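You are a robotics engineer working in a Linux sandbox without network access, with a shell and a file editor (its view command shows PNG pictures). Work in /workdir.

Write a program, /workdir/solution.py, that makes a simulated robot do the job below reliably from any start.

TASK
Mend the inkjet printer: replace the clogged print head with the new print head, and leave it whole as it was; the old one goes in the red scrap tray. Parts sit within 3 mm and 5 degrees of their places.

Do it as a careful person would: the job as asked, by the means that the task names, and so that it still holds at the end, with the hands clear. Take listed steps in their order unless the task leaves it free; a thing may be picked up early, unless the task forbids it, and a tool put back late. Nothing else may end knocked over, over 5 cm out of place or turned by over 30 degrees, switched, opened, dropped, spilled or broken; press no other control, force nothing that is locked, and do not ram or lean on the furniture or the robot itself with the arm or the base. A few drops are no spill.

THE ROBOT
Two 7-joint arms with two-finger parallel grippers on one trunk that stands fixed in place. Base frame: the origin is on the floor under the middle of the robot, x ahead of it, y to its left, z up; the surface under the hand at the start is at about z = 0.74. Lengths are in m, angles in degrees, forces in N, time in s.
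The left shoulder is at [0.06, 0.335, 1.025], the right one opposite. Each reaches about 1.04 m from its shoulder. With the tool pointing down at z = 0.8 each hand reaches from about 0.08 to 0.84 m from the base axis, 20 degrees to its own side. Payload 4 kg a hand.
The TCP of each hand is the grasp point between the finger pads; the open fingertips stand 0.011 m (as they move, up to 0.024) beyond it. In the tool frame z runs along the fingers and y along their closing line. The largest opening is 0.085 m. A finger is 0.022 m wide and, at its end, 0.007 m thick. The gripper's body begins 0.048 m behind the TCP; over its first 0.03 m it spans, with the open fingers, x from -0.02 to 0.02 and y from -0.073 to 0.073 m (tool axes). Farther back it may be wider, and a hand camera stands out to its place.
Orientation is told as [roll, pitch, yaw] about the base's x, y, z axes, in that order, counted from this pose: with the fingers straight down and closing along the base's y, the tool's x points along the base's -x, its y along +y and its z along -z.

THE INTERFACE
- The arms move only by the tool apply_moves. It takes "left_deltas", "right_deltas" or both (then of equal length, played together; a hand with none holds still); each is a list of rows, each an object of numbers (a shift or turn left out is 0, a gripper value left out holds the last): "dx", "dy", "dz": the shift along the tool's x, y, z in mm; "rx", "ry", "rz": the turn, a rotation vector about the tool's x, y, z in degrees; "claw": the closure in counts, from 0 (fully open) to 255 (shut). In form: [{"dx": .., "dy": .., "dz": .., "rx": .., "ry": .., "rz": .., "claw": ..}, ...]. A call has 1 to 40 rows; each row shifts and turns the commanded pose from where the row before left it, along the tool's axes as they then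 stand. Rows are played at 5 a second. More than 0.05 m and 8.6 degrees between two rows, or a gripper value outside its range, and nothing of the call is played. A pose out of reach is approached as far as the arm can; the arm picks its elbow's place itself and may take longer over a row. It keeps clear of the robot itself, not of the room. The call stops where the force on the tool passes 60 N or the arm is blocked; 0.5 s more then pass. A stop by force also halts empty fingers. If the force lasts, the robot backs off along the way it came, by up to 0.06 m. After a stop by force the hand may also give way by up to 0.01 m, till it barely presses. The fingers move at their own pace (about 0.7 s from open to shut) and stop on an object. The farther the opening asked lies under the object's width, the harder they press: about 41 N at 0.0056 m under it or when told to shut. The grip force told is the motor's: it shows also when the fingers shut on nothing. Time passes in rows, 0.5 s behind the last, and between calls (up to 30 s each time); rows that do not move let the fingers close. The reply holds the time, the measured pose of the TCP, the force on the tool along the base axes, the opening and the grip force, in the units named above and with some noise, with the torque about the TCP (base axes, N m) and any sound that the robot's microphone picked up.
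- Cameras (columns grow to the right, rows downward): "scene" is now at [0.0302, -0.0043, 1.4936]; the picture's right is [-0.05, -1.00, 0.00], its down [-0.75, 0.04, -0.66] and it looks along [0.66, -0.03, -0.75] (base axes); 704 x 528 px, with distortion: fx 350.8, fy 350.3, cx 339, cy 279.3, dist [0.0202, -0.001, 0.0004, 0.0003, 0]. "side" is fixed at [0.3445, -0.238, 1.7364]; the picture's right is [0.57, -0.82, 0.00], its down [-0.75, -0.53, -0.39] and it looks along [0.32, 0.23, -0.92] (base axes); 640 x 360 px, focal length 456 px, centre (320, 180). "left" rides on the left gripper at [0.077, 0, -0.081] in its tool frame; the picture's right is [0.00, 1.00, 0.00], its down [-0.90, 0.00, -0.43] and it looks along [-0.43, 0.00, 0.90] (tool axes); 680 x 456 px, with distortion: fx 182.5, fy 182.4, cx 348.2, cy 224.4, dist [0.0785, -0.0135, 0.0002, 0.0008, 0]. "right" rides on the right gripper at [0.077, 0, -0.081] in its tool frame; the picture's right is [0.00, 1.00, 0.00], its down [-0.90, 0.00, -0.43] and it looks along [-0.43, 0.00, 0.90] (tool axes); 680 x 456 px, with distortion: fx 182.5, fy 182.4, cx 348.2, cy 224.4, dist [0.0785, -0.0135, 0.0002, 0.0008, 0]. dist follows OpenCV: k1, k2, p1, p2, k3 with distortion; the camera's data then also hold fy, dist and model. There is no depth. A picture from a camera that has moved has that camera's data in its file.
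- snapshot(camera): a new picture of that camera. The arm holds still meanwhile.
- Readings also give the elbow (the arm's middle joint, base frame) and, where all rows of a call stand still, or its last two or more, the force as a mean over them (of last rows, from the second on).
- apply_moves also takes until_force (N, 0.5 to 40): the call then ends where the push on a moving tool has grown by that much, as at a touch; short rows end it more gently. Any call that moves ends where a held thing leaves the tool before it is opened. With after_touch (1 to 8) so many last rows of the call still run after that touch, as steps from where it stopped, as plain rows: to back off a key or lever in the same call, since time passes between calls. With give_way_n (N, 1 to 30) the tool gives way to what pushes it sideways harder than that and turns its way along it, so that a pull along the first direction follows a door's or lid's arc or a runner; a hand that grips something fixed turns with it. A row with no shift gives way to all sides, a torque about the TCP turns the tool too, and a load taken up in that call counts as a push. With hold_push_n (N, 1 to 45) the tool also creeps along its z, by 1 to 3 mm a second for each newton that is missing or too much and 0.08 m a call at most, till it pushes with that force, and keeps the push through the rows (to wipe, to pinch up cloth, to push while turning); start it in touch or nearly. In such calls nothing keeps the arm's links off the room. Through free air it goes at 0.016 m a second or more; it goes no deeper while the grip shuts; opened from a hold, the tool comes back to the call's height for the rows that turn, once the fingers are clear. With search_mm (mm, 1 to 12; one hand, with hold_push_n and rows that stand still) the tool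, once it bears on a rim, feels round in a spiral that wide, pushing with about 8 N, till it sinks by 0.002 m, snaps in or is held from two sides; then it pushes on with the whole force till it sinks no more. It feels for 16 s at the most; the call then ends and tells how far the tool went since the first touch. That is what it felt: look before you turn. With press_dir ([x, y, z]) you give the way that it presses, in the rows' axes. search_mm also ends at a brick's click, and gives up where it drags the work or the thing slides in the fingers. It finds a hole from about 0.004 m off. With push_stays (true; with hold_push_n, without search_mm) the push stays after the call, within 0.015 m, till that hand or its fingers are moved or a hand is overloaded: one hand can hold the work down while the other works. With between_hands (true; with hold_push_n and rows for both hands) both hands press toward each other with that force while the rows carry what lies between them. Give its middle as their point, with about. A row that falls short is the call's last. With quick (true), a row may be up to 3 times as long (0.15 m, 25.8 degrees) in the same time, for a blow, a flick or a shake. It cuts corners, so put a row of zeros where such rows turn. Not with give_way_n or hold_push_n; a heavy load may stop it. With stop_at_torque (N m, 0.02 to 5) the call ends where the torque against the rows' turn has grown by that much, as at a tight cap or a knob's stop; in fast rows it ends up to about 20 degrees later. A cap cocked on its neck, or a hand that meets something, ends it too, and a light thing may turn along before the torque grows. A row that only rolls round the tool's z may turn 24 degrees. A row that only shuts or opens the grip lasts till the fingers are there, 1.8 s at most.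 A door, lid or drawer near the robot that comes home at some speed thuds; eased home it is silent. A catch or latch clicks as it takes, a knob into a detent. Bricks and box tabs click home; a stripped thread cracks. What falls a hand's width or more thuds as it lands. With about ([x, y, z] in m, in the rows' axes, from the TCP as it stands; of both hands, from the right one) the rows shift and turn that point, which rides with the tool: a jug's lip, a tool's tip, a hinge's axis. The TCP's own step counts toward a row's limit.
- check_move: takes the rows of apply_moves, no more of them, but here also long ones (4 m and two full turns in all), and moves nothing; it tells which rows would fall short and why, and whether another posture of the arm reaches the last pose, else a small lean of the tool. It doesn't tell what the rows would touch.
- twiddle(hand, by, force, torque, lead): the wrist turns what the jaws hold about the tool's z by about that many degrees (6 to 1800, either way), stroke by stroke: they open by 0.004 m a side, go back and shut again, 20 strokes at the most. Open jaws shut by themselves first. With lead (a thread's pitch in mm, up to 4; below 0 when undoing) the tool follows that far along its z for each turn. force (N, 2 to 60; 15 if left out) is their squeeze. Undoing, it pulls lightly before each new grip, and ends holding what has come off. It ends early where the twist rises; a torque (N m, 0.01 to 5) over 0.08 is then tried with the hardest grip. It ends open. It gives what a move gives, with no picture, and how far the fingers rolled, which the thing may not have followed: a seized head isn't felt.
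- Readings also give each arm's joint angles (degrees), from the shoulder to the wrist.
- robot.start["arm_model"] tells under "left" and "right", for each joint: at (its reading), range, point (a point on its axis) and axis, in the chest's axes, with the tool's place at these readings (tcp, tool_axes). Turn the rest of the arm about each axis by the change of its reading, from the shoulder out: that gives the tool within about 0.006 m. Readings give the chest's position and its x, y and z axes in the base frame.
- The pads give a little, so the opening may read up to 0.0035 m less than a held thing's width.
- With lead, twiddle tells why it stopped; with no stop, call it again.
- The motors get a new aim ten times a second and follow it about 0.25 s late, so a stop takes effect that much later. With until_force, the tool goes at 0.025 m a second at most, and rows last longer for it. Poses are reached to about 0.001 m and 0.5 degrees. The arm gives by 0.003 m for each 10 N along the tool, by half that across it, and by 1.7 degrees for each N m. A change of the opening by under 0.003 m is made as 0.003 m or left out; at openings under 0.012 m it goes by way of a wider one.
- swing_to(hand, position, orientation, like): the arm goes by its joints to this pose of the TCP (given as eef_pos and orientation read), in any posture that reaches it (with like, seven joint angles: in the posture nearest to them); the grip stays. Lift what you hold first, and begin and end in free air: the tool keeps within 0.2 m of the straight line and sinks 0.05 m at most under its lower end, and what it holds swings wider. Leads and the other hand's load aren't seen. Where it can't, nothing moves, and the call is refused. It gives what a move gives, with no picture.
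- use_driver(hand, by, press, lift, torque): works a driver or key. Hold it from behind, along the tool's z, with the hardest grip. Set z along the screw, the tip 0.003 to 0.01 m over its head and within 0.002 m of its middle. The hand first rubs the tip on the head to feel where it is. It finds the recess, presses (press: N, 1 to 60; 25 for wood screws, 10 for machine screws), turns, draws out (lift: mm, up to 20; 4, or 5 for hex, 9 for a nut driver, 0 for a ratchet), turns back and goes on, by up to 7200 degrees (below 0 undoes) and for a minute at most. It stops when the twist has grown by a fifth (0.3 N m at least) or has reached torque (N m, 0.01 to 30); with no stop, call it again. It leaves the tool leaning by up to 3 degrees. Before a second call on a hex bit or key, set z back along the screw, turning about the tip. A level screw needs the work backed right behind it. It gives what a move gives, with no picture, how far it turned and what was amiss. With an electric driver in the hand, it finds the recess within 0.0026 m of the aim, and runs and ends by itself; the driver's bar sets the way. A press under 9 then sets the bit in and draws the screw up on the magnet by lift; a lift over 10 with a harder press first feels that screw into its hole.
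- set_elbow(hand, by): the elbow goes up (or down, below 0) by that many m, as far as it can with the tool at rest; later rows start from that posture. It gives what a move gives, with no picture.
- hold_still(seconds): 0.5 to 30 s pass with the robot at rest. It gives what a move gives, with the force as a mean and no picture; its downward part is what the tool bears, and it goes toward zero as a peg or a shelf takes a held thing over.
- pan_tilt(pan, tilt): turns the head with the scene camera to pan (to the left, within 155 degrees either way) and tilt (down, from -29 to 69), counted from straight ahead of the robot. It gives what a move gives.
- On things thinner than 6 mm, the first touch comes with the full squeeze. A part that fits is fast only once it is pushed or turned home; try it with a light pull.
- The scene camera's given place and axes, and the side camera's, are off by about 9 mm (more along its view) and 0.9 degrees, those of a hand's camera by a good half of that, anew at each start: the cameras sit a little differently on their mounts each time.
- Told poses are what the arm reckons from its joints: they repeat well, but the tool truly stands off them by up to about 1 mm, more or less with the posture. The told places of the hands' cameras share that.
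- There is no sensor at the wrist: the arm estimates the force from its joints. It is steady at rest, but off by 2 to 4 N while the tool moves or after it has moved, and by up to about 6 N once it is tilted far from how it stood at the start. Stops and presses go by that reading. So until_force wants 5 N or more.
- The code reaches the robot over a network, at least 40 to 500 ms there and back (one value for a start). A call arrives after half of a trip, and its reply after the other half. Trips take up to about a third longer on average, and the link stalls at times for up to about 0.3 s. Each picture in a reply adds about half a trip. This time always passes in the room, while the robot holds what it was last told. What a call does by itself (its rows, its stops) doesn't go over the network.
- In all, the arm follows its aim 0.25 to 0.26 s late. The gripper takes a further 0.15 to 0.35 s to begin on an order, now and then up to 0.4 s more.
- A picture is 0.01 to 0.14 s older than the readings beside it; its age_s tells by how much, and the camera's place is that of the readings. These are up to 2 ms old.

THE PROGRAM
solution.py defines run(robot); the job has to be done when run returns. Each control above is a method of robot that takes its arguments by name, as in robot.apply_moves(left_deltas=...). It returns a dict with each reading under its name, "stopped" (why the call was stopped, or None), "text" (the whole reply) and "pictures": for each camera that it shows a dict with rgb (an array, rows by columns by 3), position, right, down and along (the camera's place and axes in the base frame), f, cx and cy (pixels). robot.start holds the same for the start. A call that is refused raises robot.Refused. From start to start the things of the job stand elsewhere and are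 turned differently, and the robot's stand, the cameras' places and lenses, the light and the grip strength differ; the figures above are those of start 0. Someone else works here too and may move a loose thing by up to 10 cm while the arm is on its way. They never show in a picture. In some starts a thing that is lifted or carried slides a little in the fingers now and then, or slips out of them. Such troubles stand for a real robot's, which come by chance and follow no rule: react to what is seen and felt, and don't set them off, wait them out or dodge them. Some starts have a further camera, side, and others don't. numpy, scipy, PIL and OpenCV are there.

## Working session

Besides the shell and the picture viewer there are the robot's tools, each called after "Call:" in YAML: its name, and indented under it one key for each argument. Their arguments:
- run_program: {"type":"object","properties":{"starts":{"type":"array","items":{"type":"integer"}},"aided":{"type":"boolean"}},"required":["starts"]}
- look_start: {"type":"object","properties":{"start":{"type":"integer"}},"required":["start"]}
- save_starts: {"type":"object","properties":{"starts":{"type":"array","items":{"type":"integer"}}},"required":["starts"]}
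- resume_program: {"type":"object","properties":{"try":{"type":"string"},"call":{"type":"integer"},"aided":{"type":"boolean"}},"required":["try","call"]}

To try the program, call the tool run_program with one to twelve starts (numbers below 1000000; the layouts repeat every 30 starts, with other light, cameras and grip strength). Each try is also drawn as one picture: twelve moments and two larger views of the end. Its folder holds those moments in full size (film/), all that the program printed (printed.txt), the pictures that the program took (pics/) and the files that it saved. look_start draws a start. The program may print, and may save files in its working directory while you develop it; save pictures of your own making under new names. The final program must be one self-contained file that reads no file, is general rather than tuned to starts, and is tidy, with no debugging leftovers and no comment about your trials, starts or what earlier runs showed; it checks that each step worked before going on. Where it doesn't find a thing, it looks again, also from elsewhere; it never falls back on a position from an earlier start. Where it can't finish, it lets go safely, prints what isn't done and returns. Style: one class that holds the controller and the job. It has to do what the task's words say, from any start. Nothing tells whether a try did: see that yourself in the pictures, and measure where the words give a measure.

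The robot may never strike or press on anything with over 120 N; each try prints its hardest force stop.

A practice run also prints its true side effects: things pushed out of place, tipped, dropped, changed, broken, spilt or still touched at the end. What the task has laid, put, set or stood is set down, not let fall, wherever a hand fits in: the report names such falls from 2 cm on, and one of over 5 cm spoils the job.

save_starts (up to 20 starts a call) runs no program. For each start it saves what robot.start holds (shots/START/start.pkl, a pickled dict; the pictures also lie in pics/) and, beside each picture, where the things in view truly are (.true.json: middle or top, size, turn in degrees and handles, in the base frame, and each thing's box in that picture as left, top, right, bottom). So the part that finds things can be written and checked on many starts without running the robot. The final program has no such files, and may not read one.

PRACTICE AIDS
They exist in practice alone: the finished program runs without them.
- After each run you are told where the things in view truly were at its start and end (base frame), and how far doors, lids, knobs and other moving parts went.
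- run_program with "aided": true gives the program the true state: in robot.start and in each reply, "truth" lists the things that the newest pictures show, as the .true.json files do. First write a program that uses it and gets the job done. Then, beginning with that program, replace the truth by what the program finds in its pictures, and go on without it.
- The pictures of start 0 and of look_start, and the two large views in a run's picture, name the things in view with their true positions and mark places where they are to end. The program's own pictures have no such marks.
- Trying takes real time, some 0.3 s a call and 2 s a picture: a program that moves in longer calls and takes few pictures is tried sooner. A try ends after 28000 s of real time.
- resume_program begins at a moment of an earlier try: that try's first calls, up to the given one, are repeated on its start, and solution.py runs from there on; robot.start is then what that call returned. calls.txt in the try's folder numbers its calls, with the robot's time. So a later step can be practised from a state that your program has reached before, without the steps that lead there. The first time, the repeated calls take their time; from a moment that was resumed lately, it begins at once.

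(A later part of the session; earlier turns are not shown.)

```bash
cd /workdir; ls -la . src dev runs | head -120; cat src/a_geom.py src/b_models.py
```

```text
.:
total 48
drwxr-xr-x  8 agent agent  4096 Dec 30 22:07 .
drwxr-xr-x 22 root  root   4096 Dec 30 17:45 ..
drwxr-xr-x  2 agent agent  4096 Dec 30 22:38 dev
drwxr-xr-x  2 agent agent  4096 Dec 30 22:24 pics
drwxr-xr-x 18 agent agent  4096 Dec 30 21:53 runs
drwxr-xr-x 32 agent agent  4096 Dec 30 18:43 shots
-rw-r--r--  1 agent agent 13464 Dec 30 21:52 solution.py
drwxr-xr-x  2 agent agent  4096 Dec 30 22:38 src
drwxr-xr-x  3 agent agent  4096 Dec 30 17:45 start0

dev:
total 3492
drwxr-xr-x 2 agent agent    4096 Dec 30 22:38 .
drwxr-xr-x 8 agent agent    4096 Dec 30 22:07 ..
-rw-r--r-- 1 agent agent    2498 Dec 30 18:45 base.py
-rw-r--r-- 1 agent agent    2803 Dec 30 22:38 cal.pkl
-rw-r--r-- 1 agent agent     823 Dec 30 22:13 cal.py
-rw-r--r-- 1 agent agent 3396627 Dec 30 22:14 col.pkl
-rw-r--r-- 1 agent agent    1294 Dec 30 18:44 e1.py
-rw-r--r-- 1 agent agent    2512 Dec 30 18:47 e2.py
-rw-r--r-- 1 agent agent    1109 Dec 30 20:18 e3.py
-rw-r--r-- 1 agent agent    8841 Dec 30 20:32 e4.py
-rw-r--r-- 1 agent agent    1147 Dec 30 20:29 e5.py
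-rw-r--r-- 1 agent agent   11685 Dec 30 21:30 e6.py
-rw-r--r-- 1 agent agent   13464 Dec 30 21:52 e7.py
-rw-r--r-- 1 agent agent    4539 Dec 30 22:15 h.py
-rw-r--r-- 1 agent agent    7140 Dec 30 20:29 lib4.py
-rw-r--r-- 1 agent agent    2248 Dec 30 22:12 lines.py
-rw-r--r-- 1 agent agent     748 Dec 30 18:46 mont.py
-rw-r--r-- 1 agent agent    1061 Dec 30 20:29 ortho.py
-rw-r--r-- 1 agent agent    1168 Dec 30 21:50 post.py
-rw-r--r-- 1 agent agent     700 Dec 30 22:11 t1.py
-rw-r--r-- 1 agent agent    1265 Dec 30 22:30 t10.py
-rw-r--r-- 1 agent agent    1017 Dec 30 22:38 t11.py
-rw-r--r-- 1 agent agent     749 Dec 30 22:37 t12.py
-rw-r--r-- 1 agent agent     721 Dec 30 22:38 t13.py
-rw-r--r-- 1 agent agent     323 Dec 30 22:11 t2.py
-rw-r--r-- 1 agent agent     443 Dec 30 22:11 t3.py
-rw-r--r-- 1 agent agent     815 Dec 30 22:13 t4.py
-rw-r--r-- 1 agent agent     468 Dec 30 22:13 t5.py
-rw-r--r-- 1 agent agent    1675 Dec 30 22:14 t6.py
-rw-r--r-- 1 agent agent    2313 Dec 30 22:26 t7.py
-rw-r--r-- 1 agent agent     528 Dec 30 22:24 t8.py
-rw-r--r-- 1 agent agent    1839 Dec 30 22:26 t9.py
-rw-r--r-- 1 agent agent    1255 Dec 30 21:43 torq.py
-rw-r--r-- 1 agent agent     341 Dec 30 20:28 tr.py
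-rw-r--r-- 1 agent agent    3044 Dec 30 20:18 tri.py

runs:
total 72
drwxr-xr-x 18 agent agent 4096 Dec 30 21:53 .
drwxr-xr-x  8 agent agent 4096 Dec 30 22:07 ..
drwxr-xr-x  4 agent agent 4096 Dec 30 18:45 003_start0
drwxr-xr-x  4 agent agent 4096 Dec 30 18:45 004_start0
drwxr-xr-x  4 agent agent 4096 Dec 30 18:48 005_start0
drwxr-xr-x  4 agent agent 4096 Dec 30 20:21 006_start0
drwxr-xr-x  4 agent agent 4096 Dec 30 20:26 007_start0
drwxr-xr-x  4 agent agent 4096 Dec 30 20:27 007_start1
drwxr-xr-x  4 agent agent 4096 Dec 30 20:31 008_start0
drwxr-xr-x  4 agent agent 4096 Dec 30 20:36 009_start1
drwxr-xr-x  4 agent agent 4096 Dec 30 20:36 009_start2
drwxr-xr-x  4 agent agent 4096 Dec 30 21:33 010_start3
drwxr-xr-x  4 agent agent 4096 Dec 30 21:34 010_start4
drwxr-xr-x  4 agent agent 4096 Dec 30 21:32 010_start5
drwxr-xr-x  4 agent agent 4096 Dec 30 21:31 010_start6
drwxr-xr-x  4 agent agent 4096 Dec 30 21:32 010_start7
drwxr-xr-x  4 agent agent 4096 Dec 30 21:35 010_start8
drwxr-xr-x  4 agent agent 4096 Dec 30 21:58 011_start18

src:
total 44
drwxr-xr-x 2 agent agent  4096 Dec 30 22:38 .
drwxr-xr-x 8 agent agent  4096 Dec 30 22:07 ..
-rw-r--r-- 1 agent agent  8678 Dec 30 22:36 a_geom.py
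-rw-r--r-- 1 agent agent  3593 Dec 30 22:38 b_models.py
-rw-r--r-- 1 agent agent  6891 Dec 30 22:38 c_views.py
-rw-r--r-- 1 agent agent 10656 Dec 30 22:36 d_search.py
import itertools
from types import SimpleNamespace

import cv2
import numpy as np
from scipy.spatial import ConvexHull
from scipy.spatial.transform import Rotation

MM = 1e-3
UP = np.array([0.0, 0.0, 1.0])
TABLE_Z = 0.74
AIR = -1
TABLE, DARK, GREY, WHITE, BLUE, CYAN, MAGENTA, YELLOW, RED, STAIN, ORANGE, SLATE, NOTE = range(13)
PAINTS = np.array([  # red, green, blue, spread of the log brightness, spread of the hue
    (0.71, 0.95, 1.19, 0.35, 0.04), (0.26, 0.28, 0.30, 0.45, 0.07), (0.60, 0.67, 0.72, 0.28, 0.06),
    (1.15, 1.22, 1.22, 0.38, 0.05), (0.31, 0.56, 0.92, 0.35, 0.12), (0.41, 0.94, 1.21, 0.30, 0.12),
    (0.99, 0.50, 0.77, 0.35, 0.18), (1.19, 1.11, 0.41, 0.35, 0.15), (0.82, 0.30, 0.29, 0.40, 0.20),
    (0.50, 0.31, 0.45, 0.35, 0.13), (0.80, 0.57, 0.25, 0.40, 0.17), (0.51, 0.55, 0.59, 0.25, 0.05),
    (1.31, 1.36, 1.04, 0.25, 0.09)], np.float32)
COLOURS = PAINTS[:, :3]


# ---------------------------------------------------------------- poses (4 x 4 matrices)

def rigid(shift=(0, 0, 0), turn=(0, 0, 0)):
    """Pose or poses from a shift in metres and a rotation vector in degrees."""
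    shift, turn = np.broadcast_arrays(np.asarray(shift, float), np.asarray(turn, float))
    pose = np.tile(np.eye(4), shift.shape[:-1] + (1, 1))
    matrices = Rotation.from_rotvec(np.radians(turn).reshape(-1, 3)).as_matrix()
    pose[..., :3, :3] = matrices.reshape(shift.shape[:-1] + (3, 3))
    pose[..., :3, 3] = shift
    return pose


def inverse(pose):
    return np.linalg.inv(pose)


def place(pose, points):
    """Points of a pose's frame in the frame that the pose is given in."""
    return points @ np.swapaxes(pose[..., :3, :3], -1, -2) + pose[..., None, :3, 3]


def shifted(pose, shift):
    return rigid(shift) @ pose


def turn_of(pose):
    return Rotation.from_matrix(pose[..., :3, :3]).as_rotvec(degrees=True)


def yaw_of(pose):
    return np.degrees(np.arctan2(pose[..., 1, 0] - pose[..., 0, 1], pose[..., 0, 0] + pose[..., 1, 1]))


def tilt_of(pose):
    return np.degrees(np.arccos(np.clip(pose[..., 2, 2], -1, 1)))


def yawed(angles):
    return rigid(turn=np.multiply.outer(angles, UP))


def gap(first, second):
    """Distance and angle between two poses."""
    step = inverse(first) @ second
    return np.linalg.norm(step[:3, 3]), np.linalg.norm(turn_of(step))


def unit(vectors):
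    return vectors / np.maximum(np.linalg.norm(vectors, axis=-1, keepdims=True), 1e-9)


def grid(*axes):
    return np.stack(np.meshgrid(*axes, indexing="ij"), -1).reshape(-1, len(axes))


def spread(low, high, pitch):
    """Middles of equal cells, each about one pitch long."""
    count = max(1, round((high - low) / pitch))
    return low + (np.arange(count) + 0.5) * (high - low) / count


# ---------------------------------------------------------------- shapes (painted boxes)

def blocks(rows, marks=(), dots=()):
    """A shape from rows (x0, x1, y0, y1, z0, z1, paint) and dots (x, y, z, radius, paint), in mm.

    Marks are flat rows that lie on a face; dots lie on a face that looks up."""
    def corners(table):
        return np.sort(np.reshape([row[:6] for row in table], (-1, 3, 2)), -1).swapaxes(1, 2) * MM
    return SimpleNamespace(
        boxes=corners(rows), paints=[row[6] for row in rows],
        marks=corners(marks), mark_paints=[row[6] for row in marks],
        dots=[(np.array(dot[:3]) * MM, dot[3] * MM, dot[4]) for dot in dots])


def within(box, points, margin=0.0):
    return ((points >= box[0] - margin) & (points <= box[1] + margin)).all(-1)


def paint_at(shape, points):
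    paint = np.full(points.shape[:-1], AIR)
    for box, colour in zip(shape.boxes, shape.paints):
        paint[within(box, points)] = colour
    solid = paint != AIR
    for box, colour in zip(shape.marks, shape.mark_paints):
        paint[solid & within(box, points, (box[0] == box[1]) * 0.4 * MM)] = colour
    for middle, radius, colour in shape.dots:
        near = np.linalg.norm(points - middle, axis=-1) < radius
        paint[solid & near & (abs(points[..., 2] - middle[2]) < 0.4 * MM)] = colour
    return paint


def add_skin(shape, pitch):
    """Gives the shape sample points on its outer faces, with normals and paints."""
    points, normals = [], []
    for box, axis, side in itertools.product(shape.boxes, range(3), range(2)):
        face = grid(*[[box[side, k]] if k == axis else spread(*box[:, k], pitch) for k in range(3)])
        points.append(face)
        normals.append(np.tile(np.eye(3)[axis] * (2 * side - 1), (len(face), 1)))
    points, normals = np.vstack(points), np.vstack(normals)
    keep = np.flatnonzero(paint_at(shape, points + 0.2 * MM * normals) == AIR)
    keep = np.random.default_rng(0).permutation(keep)
    shape.skin, shape.normals = points[keep], normals[keep]
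    shape.skin_paints = paint_at(shape, shape.skin - 0.2 * MM * shape.normals)


def add_outline(shape, pitch, rounded):
    """Gives the shape sample points on its edges and paint borders, with the faces that meet there."""
    rows = []
    for box, axis in itertools.product([*shape.boxes, *shape.marks], range(3)):
        if box[0, axis] < box[1, axis]:
            line = grid(*[spread(*box[:, k], pitch) if k == axis else np.unique(box[:, k]) for k in range(3)])
            rows += [(point, np.eye(3)[axis - 1], np.eye(3)[axis - 2]) for point in line]
    for middle, radius, _ in shape.dots:
        for angle in spread(0, 2 * np.pi, min(pitch / radius, 0.7)):
            outward = np.array([np.cos(angle), np.sin(angle), 0])
            rows.append((middle + radius * outward, outward, UP))
    points, first, second = map(np.array, zip(*rows))
    around = np.stack([first + second, second - first, -first - second, first - second], 1)
    paint = paint_at(shape, points[:, None] + 0.2 * MM * around)
    solid = paint != AIR
    flat = (solid.sum(1) == 2) & (np.where(solid, paint, 99).min(1) != paint.max(1))
    corner = solid.sum(1) == 1
    outward = -(around * solid[..., None]).sum(1)
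    faces = np.stack([unit(axis * (outward * axis).sum(1, keepdims=True)) for axis in (first, second)], 1)
    faces[flat] = unit(outward[flat])[:, None]
    keep = np.flatnonzero(flat | corner)
    keep = keep[np.unique(points[keep].round(5), axis=0, return_index=True)[1]]
    keep = np.random.default_rng(0).permutation(keep)
    shape.outline, shape.faces = points[keep], faces[keep]
    shape.tangents = np.cross(first, second)[keep]
    shape.roundness = rounded * (corner & (paint.max(1) == shape.paints[0]))[keep]


def resting_turns(corners):
    """The turns that lay a shape on each large face of its hull, the upright one first."""
    hull = ConvexHull(corners)
    sides = corners[hull.simplices[:, 1:]] - corners[hull.simplices[:, :1]]
    normals, face = np.unique(hull.equations[:, :3].round(4) + 0, axis=0, return_inverse=True)
    areas = np.bincount(face.ravel(), np.linalg.norm(np.cross(sides[:, 0], sides[:, 1]), axis=1) / 2)
    normals = np.array(sorted(normals[areas > 700 * MM ** 2], key=lambda normal: normal[2]))
    return rigid(turn=unit(np.cross(normals + (1e-6, 0, 0), -UP)) * np.degrees(np.arccos(-normals[:, 2:])))


def underside(shape, poses):
    """The height of a shape's lowest corner, counted from its frame's origin."""
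    return (poses[..., 2, :3] @ shape.corners.T).min(-1)


def with_yaws(turns, step=15):
    return (yawed(np.arange(0, 360, step))[:, None] @ turns).reshape(-1, 4, 4)


def model(rows, marks=(), dots=(), pitch=2.5, rounded=0.0):
    shape = blocks(rows, marks, dots)
    add_skin(shape, 2 * pitch * MM)
    add_outline(shape, pitch * MM, rounded * MM)
    shape.corners = np.vstack([grid(*box.T) for box in shape.boxes])
    shape.rests = resting_turns(shape.corners)
    return shape


def cast(things, origin, rays, table=True):
    """Follows rays to the first of the (shape, pose) pairs or the table: their lengths and paints."""
    reach = (TABLE_Z - origin[2]) / np.minimum(rays[:, 2], -1e-6) if table else np.full(len(rays), np.inf)
    paint = np.full(len(rays), TABLE)
    for shape, pose in things:
        start, ways = (origin - pose[:3, 3]) @ pose[:3, :3], rays @ pose[:3, :3] + 1e-12
        before, slopes = reach.copy(), 1 / ways.T
        for box in shape.boxes:
            low, high = (box[0] - start)[:, None] * slopes, (box[1] - start)[:, None] * slopes
            enter, leave = np.minimum(low, high).max(0), np.maximum(low, high).min(0)
            reach = np.where((enter > 0) & (enter < leave) & (enter < reach), enter, reach)
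        hit = reach < before
        found = paint_at(shape, start + ways[hit] * (reach[hit, None] + 0.02 * MM))
        paint[hit] = np.where(found == AIR, shape.paints[0], found)
    return reach, paint


# ---------------------------------------------------------------- the things
# Each part's frame lies in the middle of its bounds, turned as it sits in the printer:
# x to the back, y to the left. The printer's frame lies on the table under the head's seat.

def head_model(stains=(), smears=()):
    return model(
        [(-31.7, 31.5, -26.2, 26.2, -24.5, -11, DARK), (-31.7, -22.6, -26.2, 26.2, -11, 5, DARK),
         (-31.7, -24.1, -14.6, 14.6, 5, 24.5, BLUE)],
        marks=[(-31.7, -31.7, -11, 11, -22, -10, ORANGE), *smears],
        dots=[*stains, (-10, -11, -11, 5, CYAN), (5, -11, -11, 5, MAGENTA), (20, -11, -11, 5, YELLOW),
              (5, 16, -11, 2.8, GREY)])


def cartridge_model(half, body, stripes):
    marks = [(-19, 25, 1 - half, half - 1, 26, 26, WHITE)]
    for low, high, paint in stripes:
        marks += [(-26.3, 4.1, low, high, 26, 26, paint), (-26.3, -26.3, low, high, 1, 26, paint)]
    return model([(-26.3, 26.3, -half, half, -25.5, 26, body)], marks)


SHAPES = {
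    "printer": model(
        [(-100, 148, -189, 189, 0, 48, WHITE), (-100, -81, -160, 160, 48, 82, WHITE),
         (-97, 58, 160, 186, 48, 108, WHITE), (-97, 58, -186, -160, 48, 108, WHITE),
         (58, 145, -186, 186, 48, 120, WHITE), (52, 58, -160, 160, 48, 107, DARK), (71.5, 137, -111, 91, 120, 123, SLATE),
         (-81, 52, -160, 160, 48, 49, DARK), (-44, 44, -32, 32, 49, 70, DARK),
         (-44, 44, 27, 32, 70, 100, DARK), (-44, 44, -32, -27, 70, 100, DARK),
         (-44, -33, -27, 27, 70, 100, DARK), (33, 44, -27, 27, 70, 100, DARK)],
        marks=[(76, 111, 99, 168, 120, 120, NOTE), (-100, -100, -112, 112, 8, 26, DARK)],
        dots=[(x, 172.5, 108, 5.7, SLATE) for x in (-59.7, -37.1, -14.5)], pitch=4, rounded=10),
    "tray": model(
        [(-64, 64, -64, 64, 0, 4, RED), (-64, 64, 61, 64, 4, 29, RED), (-64, 64, -64, -61, 4, 29, RED),
         (61, 64, -61, 61, 4, 29, RED), (-64, -61, -61, 61, 4, 29, RED)], pitch=4, rounded=2),
    "colour cartridge": cartridge_model(15.1, GREY, [(-12.6, -4.2, YELLOW), (-4.2, 4.2, MAGENTA), (4.2, 12.6, CYAN)]),
    "black cartridge": cartridge_model(10.1, DARK, [(-7.2, 7.2, DARK)]),
    "new head": head_model(),
    "old head": head_model([(-8, 0, -11, 10.5, STAIN), (14, -7, -11, 12, STAIN), (12, 13, -11, 8, STAIN)],
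                           [(-31.7, -24.1, -8, 13, 24.5, 24.5, STAIN), (-31.7, -31.7, -8, 13, 10, 24.5, STAIN)]),
}
SEATS = {"colour cartridge": rigid((5 * MM, -11 * MM, 110 * MM)), "black cartridge": rigid((5 * MM, 16 * MM, 110 * MM)),
         "new head": rigid((0, 0, 95 * MM)), "old head": rigid((0, 0, 95 * MM))}


def tip_length(width):
    """How far the fingertips stand beyond the grasp point."""
    return np.interp(width, (0, 0.03, 0.053, 0.07, 0.085), (0.024, 0.023, 0.0205, 0.0165, 0.011))


def gripper_shape(width):
    """Fingers, knuckles, body, wrist and camera in the tool's frame."""
    pad, tip = width / 2 / MM, tip_length(width) / MM
    rows = [(-38, 38, -42, 42, -125, -78), (-47, 47, -47, 47, -350, -125), (-60, -38, -20, 20, -125, -75),
            (55, 102, -20, 20, -125, -70), (40, 85, -48, 48, -175, -125)]
    for side in (-1, 1):
        rows += [(-11, 11, side * pad, side * (pad + 7), tip - 8, tip),
                 (-11, 11, side * pad, side * (pad + 14), tip - 38, tip - 8),
                 (-19, 19, side * max(pad - 3, 0), side * (pad + 26), -48, tip - 38),
                 (-14, 14, side * (pad + 26), side * (48 + pad / 2), -48, tip - 56),
                 (-20, 20, 0, side * (63 + pad / 4), -95, -48)]
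    return blocks([row + (DARK,) for row in rows])
```

```bash
cd /workdir; cat src/c_views.py src/d_search.py
```

```text
# ---------------------------------------------------------------- pictures

def make_view(picture, correction, blockers):
    """An undistorted picture whose colours are scaled so that the table has its usual blue."""
    lens = np.array([[picture["f"], 0, picture["cx"]], [0, picture.get("fy", picture["f"]), picture["cy"]], [0, 0, 1]])
    distortion = np.array(picture.get("dist", np.zeros(5)), float)
    image = cv2.undistort(np.float32(picture["rgb"]) + 1, lens, distortion)
    valid = cv2.undistort(np.ones(image.shape[:2], np.float32), lens, distortion) > 0.999
    told = rigid(picture["position"])
    told[:3, :3] = Rotation.from_matrix(np.transpose([picture[key] for key in ("right", "down", "along")])).as_matrix()
    pixels = image[valid][::7]
    red, green, blue = pixels.T
    bluish = pixels[(blue > 1.2 * red) & (green > 1.08 * red) & (blue > 1.04 * green) & (green > 0.8 * np.median(green))]
    table = np.median(bluish, 0) if len(bluish) > 100 else COLOURS[TABLE] * 160
    image *= np.float32(COLOURS[TABLE] / table)
    valid = cv2.erode(np.uint8(valid), np.ones((7, 7)), borderValue=0)
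    return SimpleNamespace(image=image, valid=valid, lens=lens, pose=told @ correction, blockers=blockers)


def project(view, points):
    """Pixels of base-frame points; points behind the camera fall outside the picture."""
    local = (points - view.pose[:3, 3]) @ view.pose[:3, :3]
    return local[..., :2] / np.maximum(local[..., 2:], 1e-4) * np.diag(view.lens)[:2] + view.lens[:2, 2]


def rays_through(view, pixels):
    flat = (pixels - view.lens[:2, 2]) / np.diag(view.lens)[:2]
    return unit(np.column_stack([flat, np.ones(len(flat))])) @ view.pose[:3, :3].T


def look_up(image, pixels):
    """Values at the nearest pixels; those outside get the border's."""
    nearest = np.clip(pixels + 0.5, 0, (image.shape[1] - 1, image.shape[0] - 1)).astype(int)
    return image[nearest[..., 1], nearest[..., 0]]


def unblocked(view, pixels, distances):
    """Which pixels are inside the picture and not hidden by a gripper."""
    reach = cast(view.blockers, view.pose[:3, 3], rays_through(view, pixels), table=False)[0]
    return (look_up(view.valid, pixels) > 0) & (reach > distances)


# ---------------------------------------------------------------- fitting shapes to edges

def match_edges(view, shape, pose, things, span):
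    """Pairs the visible points of a shape's outline with the picture's edges, up to span pixels away."""
    eye = view.pose[:3, 3]
    points, tangents = place(pose, shape.outline), shape.tangents @ pose[:3, :3].T
    distances, pixels = np.linalg.norm(points - eye, axis=1), project(view, points)
    along = project(view, points + MM * tangents) - pixels
    across = unit(along)[:, ::-1] * (1, -1)
    facing = np.einsum("nfk,nk->nf", shape.faces @ pose[:3, :3].T, unit(eye - points)).max(1)
    keep = np.flatnonzero((facing > 0.1) & unblocked(view, pixels, distances))
    keep = keep[cast(things, eye, unit(points[keep] - eye))[0] > distances[keep] - 2 * MM]
    paints = np.stack([cast(things, eye, rays_through(view, pixels[keep] + side * across[keep]))[1]
                       for side in (-3, -0.6, 0.6, 3)], 1)
    steps, plain = np.diff(COLOURS[paints], axis=1), paints[:, 1] == paints[:, 2]
    steps[plain] = abs(steps[plain]) + [[0], [0.05], [0]]
    strongest = np.einsum("nkc,nc->nk", steps, steps[:, 1]).argmax(1) == 1
    sharp = (shape.roundness[keep] == 0) & (shape.faces[keep, 0] != shape.faces[keep, 1]).any(1)
    usable = strongest & (sharp | ~plain)
    keep, steps, plain = keep[usable], steps[usable, 1], plain[usable]
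    offsets = np.arange(-span - 1, span + 1.1, 0.5)
    lines = np.float32(pixels[keep, None] + offsets[:, None] * across[keep, None])
    profile = cv2.remap(view.image, lines, None, cv2.INTER_LINEAR) if len(keep) else np.zeros((0, len(offsets), 3))
    rise = np.einsum("nkc,nc->nk", profile[:, 2:] - profile[:, :-2], unit(steps))
    rise[plain] = abs(rise[plain])
    peaks = (rise[:, 1:-1] >= rise[:, :-2]) & (rise[:, 1:-1] > rise[:, 2:])
    full = 0.15 * np.linalg.norm(steps, axis=1, keepdims=True) * (0.4 + profile.mean((1, 2))[:, None]) + 0.03
    strength = np.clip(rise[:, 1:-1] / full, 0, 1.5) * peaks
    best, rows = (strength / (1 + (offsets[2:-2] / span) ** 2)).argmax(1), np.arange(len(keep))
    before, peak, after = (rise[rows, best + k] for k in range(3))
    found = offsets[best + 2] + np.clip(0.25 * (after - before) / (2 * peak - before - after + 1e-9), -0.25, 0.25)
    return SimpleNamespace(
        points=points[keep], across=across[keep], targets=pixels[keep] + found[:, None] * across[keep], offsets=found,
        strength=np.minimum(strength[rows, best], 1), length=np.linalg.norm(along[keep], axis=1) * (1 - 0.5 * plain),
        noise=np.hypot(0.5 + 0.2 * plain, shape.roundness[keep] * view.lens[0, 0] / distances[keep]))


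def fit(views, group, others, slack, pivot, mount_slack=(0,) * 6, spans=(7, 5, 3, 2, 2)):
    """Moves a rigid group of (shape, pose) pairs, and the camera on its mount, till the edges agree.

    The slacks say how far each may be off: three shifts in mm and three turns in degrees, for the group
    along the pivot's axes. Returns the group's motion, the mount's and the share of the edges found."""
    scale, state = np.r_[slack, mount_slack] * np.tile([MM, MM, MM, 1, 1, 1], 2), np.zeros(12)

    def arrange(state):
        step, mount = rigid(*np.split((state * scale).reshape(2, 6), 2, axis=1))
        return pivot @ step @ inverse(pivot), mount, [SimpleNamespace(**{**vars(v), "pose": v.pose @ mount}) for v in views]

    def misses(state):
        trial, _, seen = arrange(state)
        return np.concatenate([((project(seen[k], place(trial @ inverse(motion), m.points)) - m.targets) * m.across).sum(1)
                               for k, m in matches])

    for span in spans:
        motion, _, seen = arrange(state)
        moved = [(shape, motion @ pose) for shape, pose in group]
        matches = [(k, match_edges(view, *thing, moved + others, span)) for k, view in enumerate(seen) for thing in moved]
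        strength, noise, length = (np.concatenate([vars(m)[key] for _, m in matches]) for key in ("strength", "noise", "length"))
        error = misses(state)
        slopes = np.stack([misses(state + step) - error for step in 0.01 * np.eye(12)], 1) / 0.01
        change = np.zeros(12)
        for width in (0.6 * span, 0.4 * span, 0.3 * span):
            weight = 0.2 * (strength / noise) ** 2 / (1 + ((error + slopes @ change) / np.maximum(width, noise)) ** 2) ** 2
            change = -np.linalg.solve(slopes.T * weight @ slopes + np.eye(12), slopes.T * weight @ error + state)
        state = state + change
    agree = np.minimum(2 * strength, 1) * np.exp(-0.5 * ((error + slopes @ change) / (1.5 * noise)) ** 2)
    return *arrange(state)[:2], (agree * length).sum() / (length.sum() + 3)


# ---------------------------------------------------------------- maps of the table top

CELL = 2 * MM
MAP_CORNER = np.array([0.0, -0.9])
MAP_SHAPE = (900, 600)


def map_points(step=1):
    """The points of the table that the cells of a map stand for."""
    rows, columns = np.mgrid[:MAP_SHAPE[0]:step, :MAP_SHAPE[1]:step] + (step - 1) / 2
    return np.dstack([np.dstack([columns, rows]) * CELL + MAP_CORNER, np.full(rows.shape, TABLE_Z)])


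def map_at(chart, points):
    return look_up(chart, (points[..., :2] - MAP_CORNER) / CELL)


def disc(radius):
    return cv2.getStructuringElement(cv2.MORPH_ELLIPSE, (2 * round(radius) + 1,) * 2)


def relief(things):
    """A map of the heights of things, as seen from straight above."""
    heights, points = np.full(MAP_SHAPE, TABLE_Z, np.float32), map_points()
    for shape, pose in things:
        corners, sky = place(pose, shape.corners)[:, :2], pose[:3, 3] + 100 * UP
        near = within((corners.min(0), corners.max(0)), points[..., :2], CELL)
        rays = unit(points[near] - sky)
        heights[near] = np.maximum(heights[near], sky[2] + rays[:, 2] * cast([(shape, pose)], sky, rays)[0])
    return heights


def rise_needed(heights, poses, points):
    """How far each pose has to go up to bring its points clear of a map of heights."""
    rises = []
    for chunk in np.array_split(poses, len(poses) * len(points) // 200000 + 1):
        placed = place(chunk, points)
        rises.append((map_at(heights, placed) - placed[..., 2]).max(1))
    return np.concatenate(rises)


def chart_clutter(view, things):
    """Maps what is neither table nor a known thing: its greatest possible height, and where it is bulky."""
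    paints = predict(view, things)[1]
    bare = cv2.medianBlur(np.uint8(likelihoods(view.image)[..., TABLE] > -2), 3) > 0
    known = cv2.dilate(np.uint8(paints != TABLE), disc(4)) > 0
    points = map_points(2)
    foreign = cv2.morphologyEx(np.uint8(look_up(~bare & ~known, project(view, points))), cv2.MORPH_OPEN, disc(1))
    bulk = cv2.morphologyEx(foreign, cv2.MORPH_OPEN, disc(14))
    column, height = foreign > 0, np.zeros(foreign.shape, np.float32)
    for level in np.arange(0.01, 0.3, 0.01):
        height[column] = level
        column &= ~look_up(bare, project(view, points + level * UP))
    beyond_front_edge = np.cumsum(foreign == 0, 1) > 20
    height = np.minimum(height, 6 * CELL * cv2.distanceTransform(foreign, cv2.DIST_L2, 3)) * beyond_front_edge
    return [chart.repeat(2, 0).repeat(2, 1) for chart in (TABLE_Z + height, cv2.dilate(bulk, disc(2)) > 0)]


# ---------------------------------------------------------------- searching by colour

QUARTER_TURNS = rigid(turn=Rotation.create_group("O").as_rotvec(degrees=True))
ALL_TURNS = rigid(turn=Rotation.random(3000, 0).as_rotvec(degrees=True))


def likelihoods(colours):
    """For each colour and paint, the log likelihood against the best fitting paint: from -4 to 0."""
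    bright, usual = colours.mean(-1, keepdims=True) + 1e-3, COLOURS.mean(1)
    hue, hues = colours / bright, COLOURS / usual[:, None]
    hue_miss = (hue ** 2).sum(-1, keepdims=True) - 2 * hue @ hues.T + (hues ** 2).sum(1)
    brighter = np.log(bright / usual) / PAINTS[:, 3]
    variance = PAINTS[:, 4] ** 2 + (0.012 / bright) ** 2
    likely = -0.5 * (np.maximum(brighter, -brighter / 1.6) ** 2 + hue_miss / variance) - np.log(PAINTS[:, 3] * variance)
    return np.maximum(likely - np.maximum(likely.max(-1, keepdims=True), 1), -4)


def predict(view, things):
    """The distance and the paint that each pixel should show."""
    height, width = view.valid.shape
    rays = rays_through(view, grid(np.arange(0, height, 2), np.arange(0, width, 2))[:, ::-1] + 0.5)
    return [layer.reshape(-1, (width + 1) // 2).repeat(2, 0).repeat(2, 1)[:height, :width]
            for layer in cast(things, view.pose[:3, 3], rays)]


def weigh(view, things, bulk):
    """Gives the view its evidence of something besides the known things: odds for each paint, and edges by direction."""
    smooth = cv2.GaussianBlur(view.image, (3, 3), 0.6)
    likely = likelihoods(smooth)
    view.depth, paints = predict(view, things + view.blockers)
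    expected = np.max([np.where(cv2.dilate(np.uint8(paints == k), disc(2)), likely[..., k], -3) for k in range(len(PAINTS))], 0)
    rays = rays_through(view, grid(*map(np.arange, paints.shape))[:, ::-1]).reshape(*paints.shape, 3)
    unknown = (paints == TABLE) & map_at(bulk, view.pose[:3, 3] + rays * view.depth[..., None])
    view.odds = (likely - np.where(unknown, 0, expected)[..., None]).astype(np.float32)
    view.depth[view.valid == 0] = 0
    jumps = cv2.morphologyEx(np.float32(paints + np.log(view.depth + MM)), cv2.MORPH_GRADIENT, disc(2)) > 0.08
    grey = np.log(smooth.mean(2) + 0.1)
    slope = (cv2.Sobel(grey, cv2.CV_32F, 1, 0) + 1j * cv2.Sobel(grey, cv2.CV_32F, 0, 1)) * ~(jumps | unknown)
    turned = slope[..., None] * np.exp(-1j * np.pi / 8 * np.arange(8))
    edges = cv2.dilate(np.float32(np.clip(2.5 * (abs(turned.real) - 2 * abs(turned.imag)) - 0.3, 0, 1)), disc(1))
    view.edges = cv2.GaussianBlur(edges, (0, 0), 1.2) - cv2.blur(edges, (25, 25))


def glimpse(view, points):
    """The flat index of each point's pixel, and whether the point lies before the known things."""
    index = look_up(np.arange(view.depth.size).reshape(view.depth.shape), project(view, points))
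    rays = points - view.pose[:3, 3]
    return index, np.einsum("...c,...c", rays, rays) < (view.depth.ravel()[index] + 5 * MM) ** 2


def evidence(views, shape, poses, count):
    """How well each pose explains weighed views, from so many points of the shape's skin and of its outline."""
    scores = []
    for chunk in np.array_split(poses, len(poses) * count // 50000 + 1):
        skin, outline, score = place(chunk, shape.skin[:count]), place(chunk, shape.outline[:count]), 0
        nudged = place(chunk, shape.outline[:count] + MM * shape.tangents[:count])
        for view in views:
            eyes = unit(np.einsum("nij,ni->nj", chunk[:, :3, :3], view.pose[:3, 3] - chunk[:, :3, 3]))
            index, seen = glimpse(view, skin)
            odds = view.odds.ravel()[index * len(PAINTS) + shape.skin_paints[:count]]
            score = score + (np.maximum(eyes @ shape.normals[:count].T, 0) * seen * odds).mean(1)
            index, seen = glimpse(view, outline)
            along = project(view, nudged) - project(view, outline)
            direction = np.int64(np.arctan2(along[..., 1], along[..., 0]) * 8 / np.pi + 12.5) % 8
            facing = np.maximum(eyes @ shape.faces[:count, 0].T, eyes @ shape.faces[:count, 1].T) > 0.05
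            score = score + (facing * seen * view.edges.ravel()[index * 8 + direction]).mean(1)
        scores.append(score / len(views))
    return np.concatenate(scores)


def shortlist(views, shape, poses, keep):
    """The few distinct poses with the most evidence."""
    for count, share in ((25, 20000), (90, 1500), (500, 500)):
        poses = poses[np.argsort(-evidence(views, shape, poses, count))[:share]]
    kept = []
    while len(poses) and len(kept) < keep:
        kept.append(poses[0])
        far = np.linalg.norm(poses[:, :3, 3] - poses[0, :3, 3], axis=1) > 0.012
        poses = poses[far | (np.linalg.norm(turn_of(inverse(poses[0]) @ poses), axis=1) > 25)]
    return kept


def resting_poses(views, shape, turns, places, heights):
    """The turns at the places where the views show most of the shape's paints, each let down on the heights."""
    ball = shape.skin[:100] * np.linspace(0.3, 0.9, 100)[:, None]
    middles = rigid(np.column_stack([places, np.zeros(len(places))]))
    middles[:, 2, 3] = rise_needed(heights, middles, ball)
    promise = 0
    for view in views:
        index, seen = glimpse(view, place(middles, ball))
        promise += (view.odds[..., np.unique(shape.skin_paints)].max(2).clip(0).ravel()[index] * seen).mean(1)
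    places = places[np.argsort(-promise)[:200000 // len(turns)]]
    poses = np.repeat(turns, len(places), 0)
    poses[:, :2, 3] = np.tile(places, (len(turns), 1))
    poses[:, 2, 3] = rise_needed(heights, poses, 0.9 * np.vstack([shape.corners, shape.skin[:60]]))
    poses[:, 2, 3] -= 0.1 * underside(shape, poses)
    return poses


def colour_agreement(views, thing, others):
    """The share of a thing's visible skin that has its own paint in the pictures; rare paints count more."""
    (shape, pose), fits, paints = thing, [[0.0]], [[TABLE]]
    points = place(pose, shape.skin[:700])
    for view in views:
        eye = view.pose[:3, 3]
        pixels, distances = project(view, points), np.linalg.norm(points - eye, axis=1)
        seen = unblocked(view, pixels, distances) & (cast([thing] + others, eye, unit(points - eye))[0] > distances - MM)
        seen &= (shape.normals[:700] @ pose[:3, :3].T * unit(eye - points)).sum(1) > 0.2
        paints.append(shape.skin_paints[:700][seen])
        likely = likelihoods(look_up(view.image, pixels[seen]))[np.arange(seen.sum()), paints[-1]]
        fits.append(np.minimum((likely + 4) / 3, 1))
    fits, paints = np.concatenate(fits), np.concatenate(paints)
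    return np.average(fits, weights=np.bincount(paints)[paints] ** -0.5)


def refine(views, shape, pose, others, slack, axes=np.eye(4)):
    """A sighting of one shape: its pose fitted to the edges, and how far edges and colours bear it out."""
    pivot = shifted(axes, pose[:3, 3] - axes[:3, 3])
    motion, _, edges = fit(views, [(shape, pose)], others, slack, pivot, spans=(5, 3, 2, 2))
    colours = colour_agreement(views, (shape, motion @ pose), others)
    odds = evidence(views, shape, (motion @ pose)[None], 600)[0]
    return SimpleNamespace(pose=motion @ pose, edges=edges, colours=colours, odds=odds, merit=edges + colours + 2 * odds,
                           sure=edges > 0.5 and colours > 0.55 and odds > 0.15)


def best_sighting(views, shape, poses, others, slack, axes=np.eye(4)):
    return max((refine(views, shape, pose, others, slack, axes) for pose in poses), key=lambda sighting: sighting.merit)


def recognise(views, shape, turns, places, heights, others, slack):
    """The best sighting of a shape that lies in one of the turns near one of the places."""
    poses = shortlist(views, shape, resting_poses(views, shape, turns, places, heights), 8)
    found = best_sighting(views, shape, poses, others, slack)
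    twins = found.pose @ QUARTER_TURNS
    twins = twins[(abs(twins[:, None, 2, :3] - turns[None, :, 2, :3]).max(2) < 0.25).any(1)]
    twins[:, 2, 3] += underside(shape, found.pose) - underside(shape, twins)
    return best_sighting(views, shape, [found.pose, *shortlist(views, shape, twins, 4)], others, slack)
```

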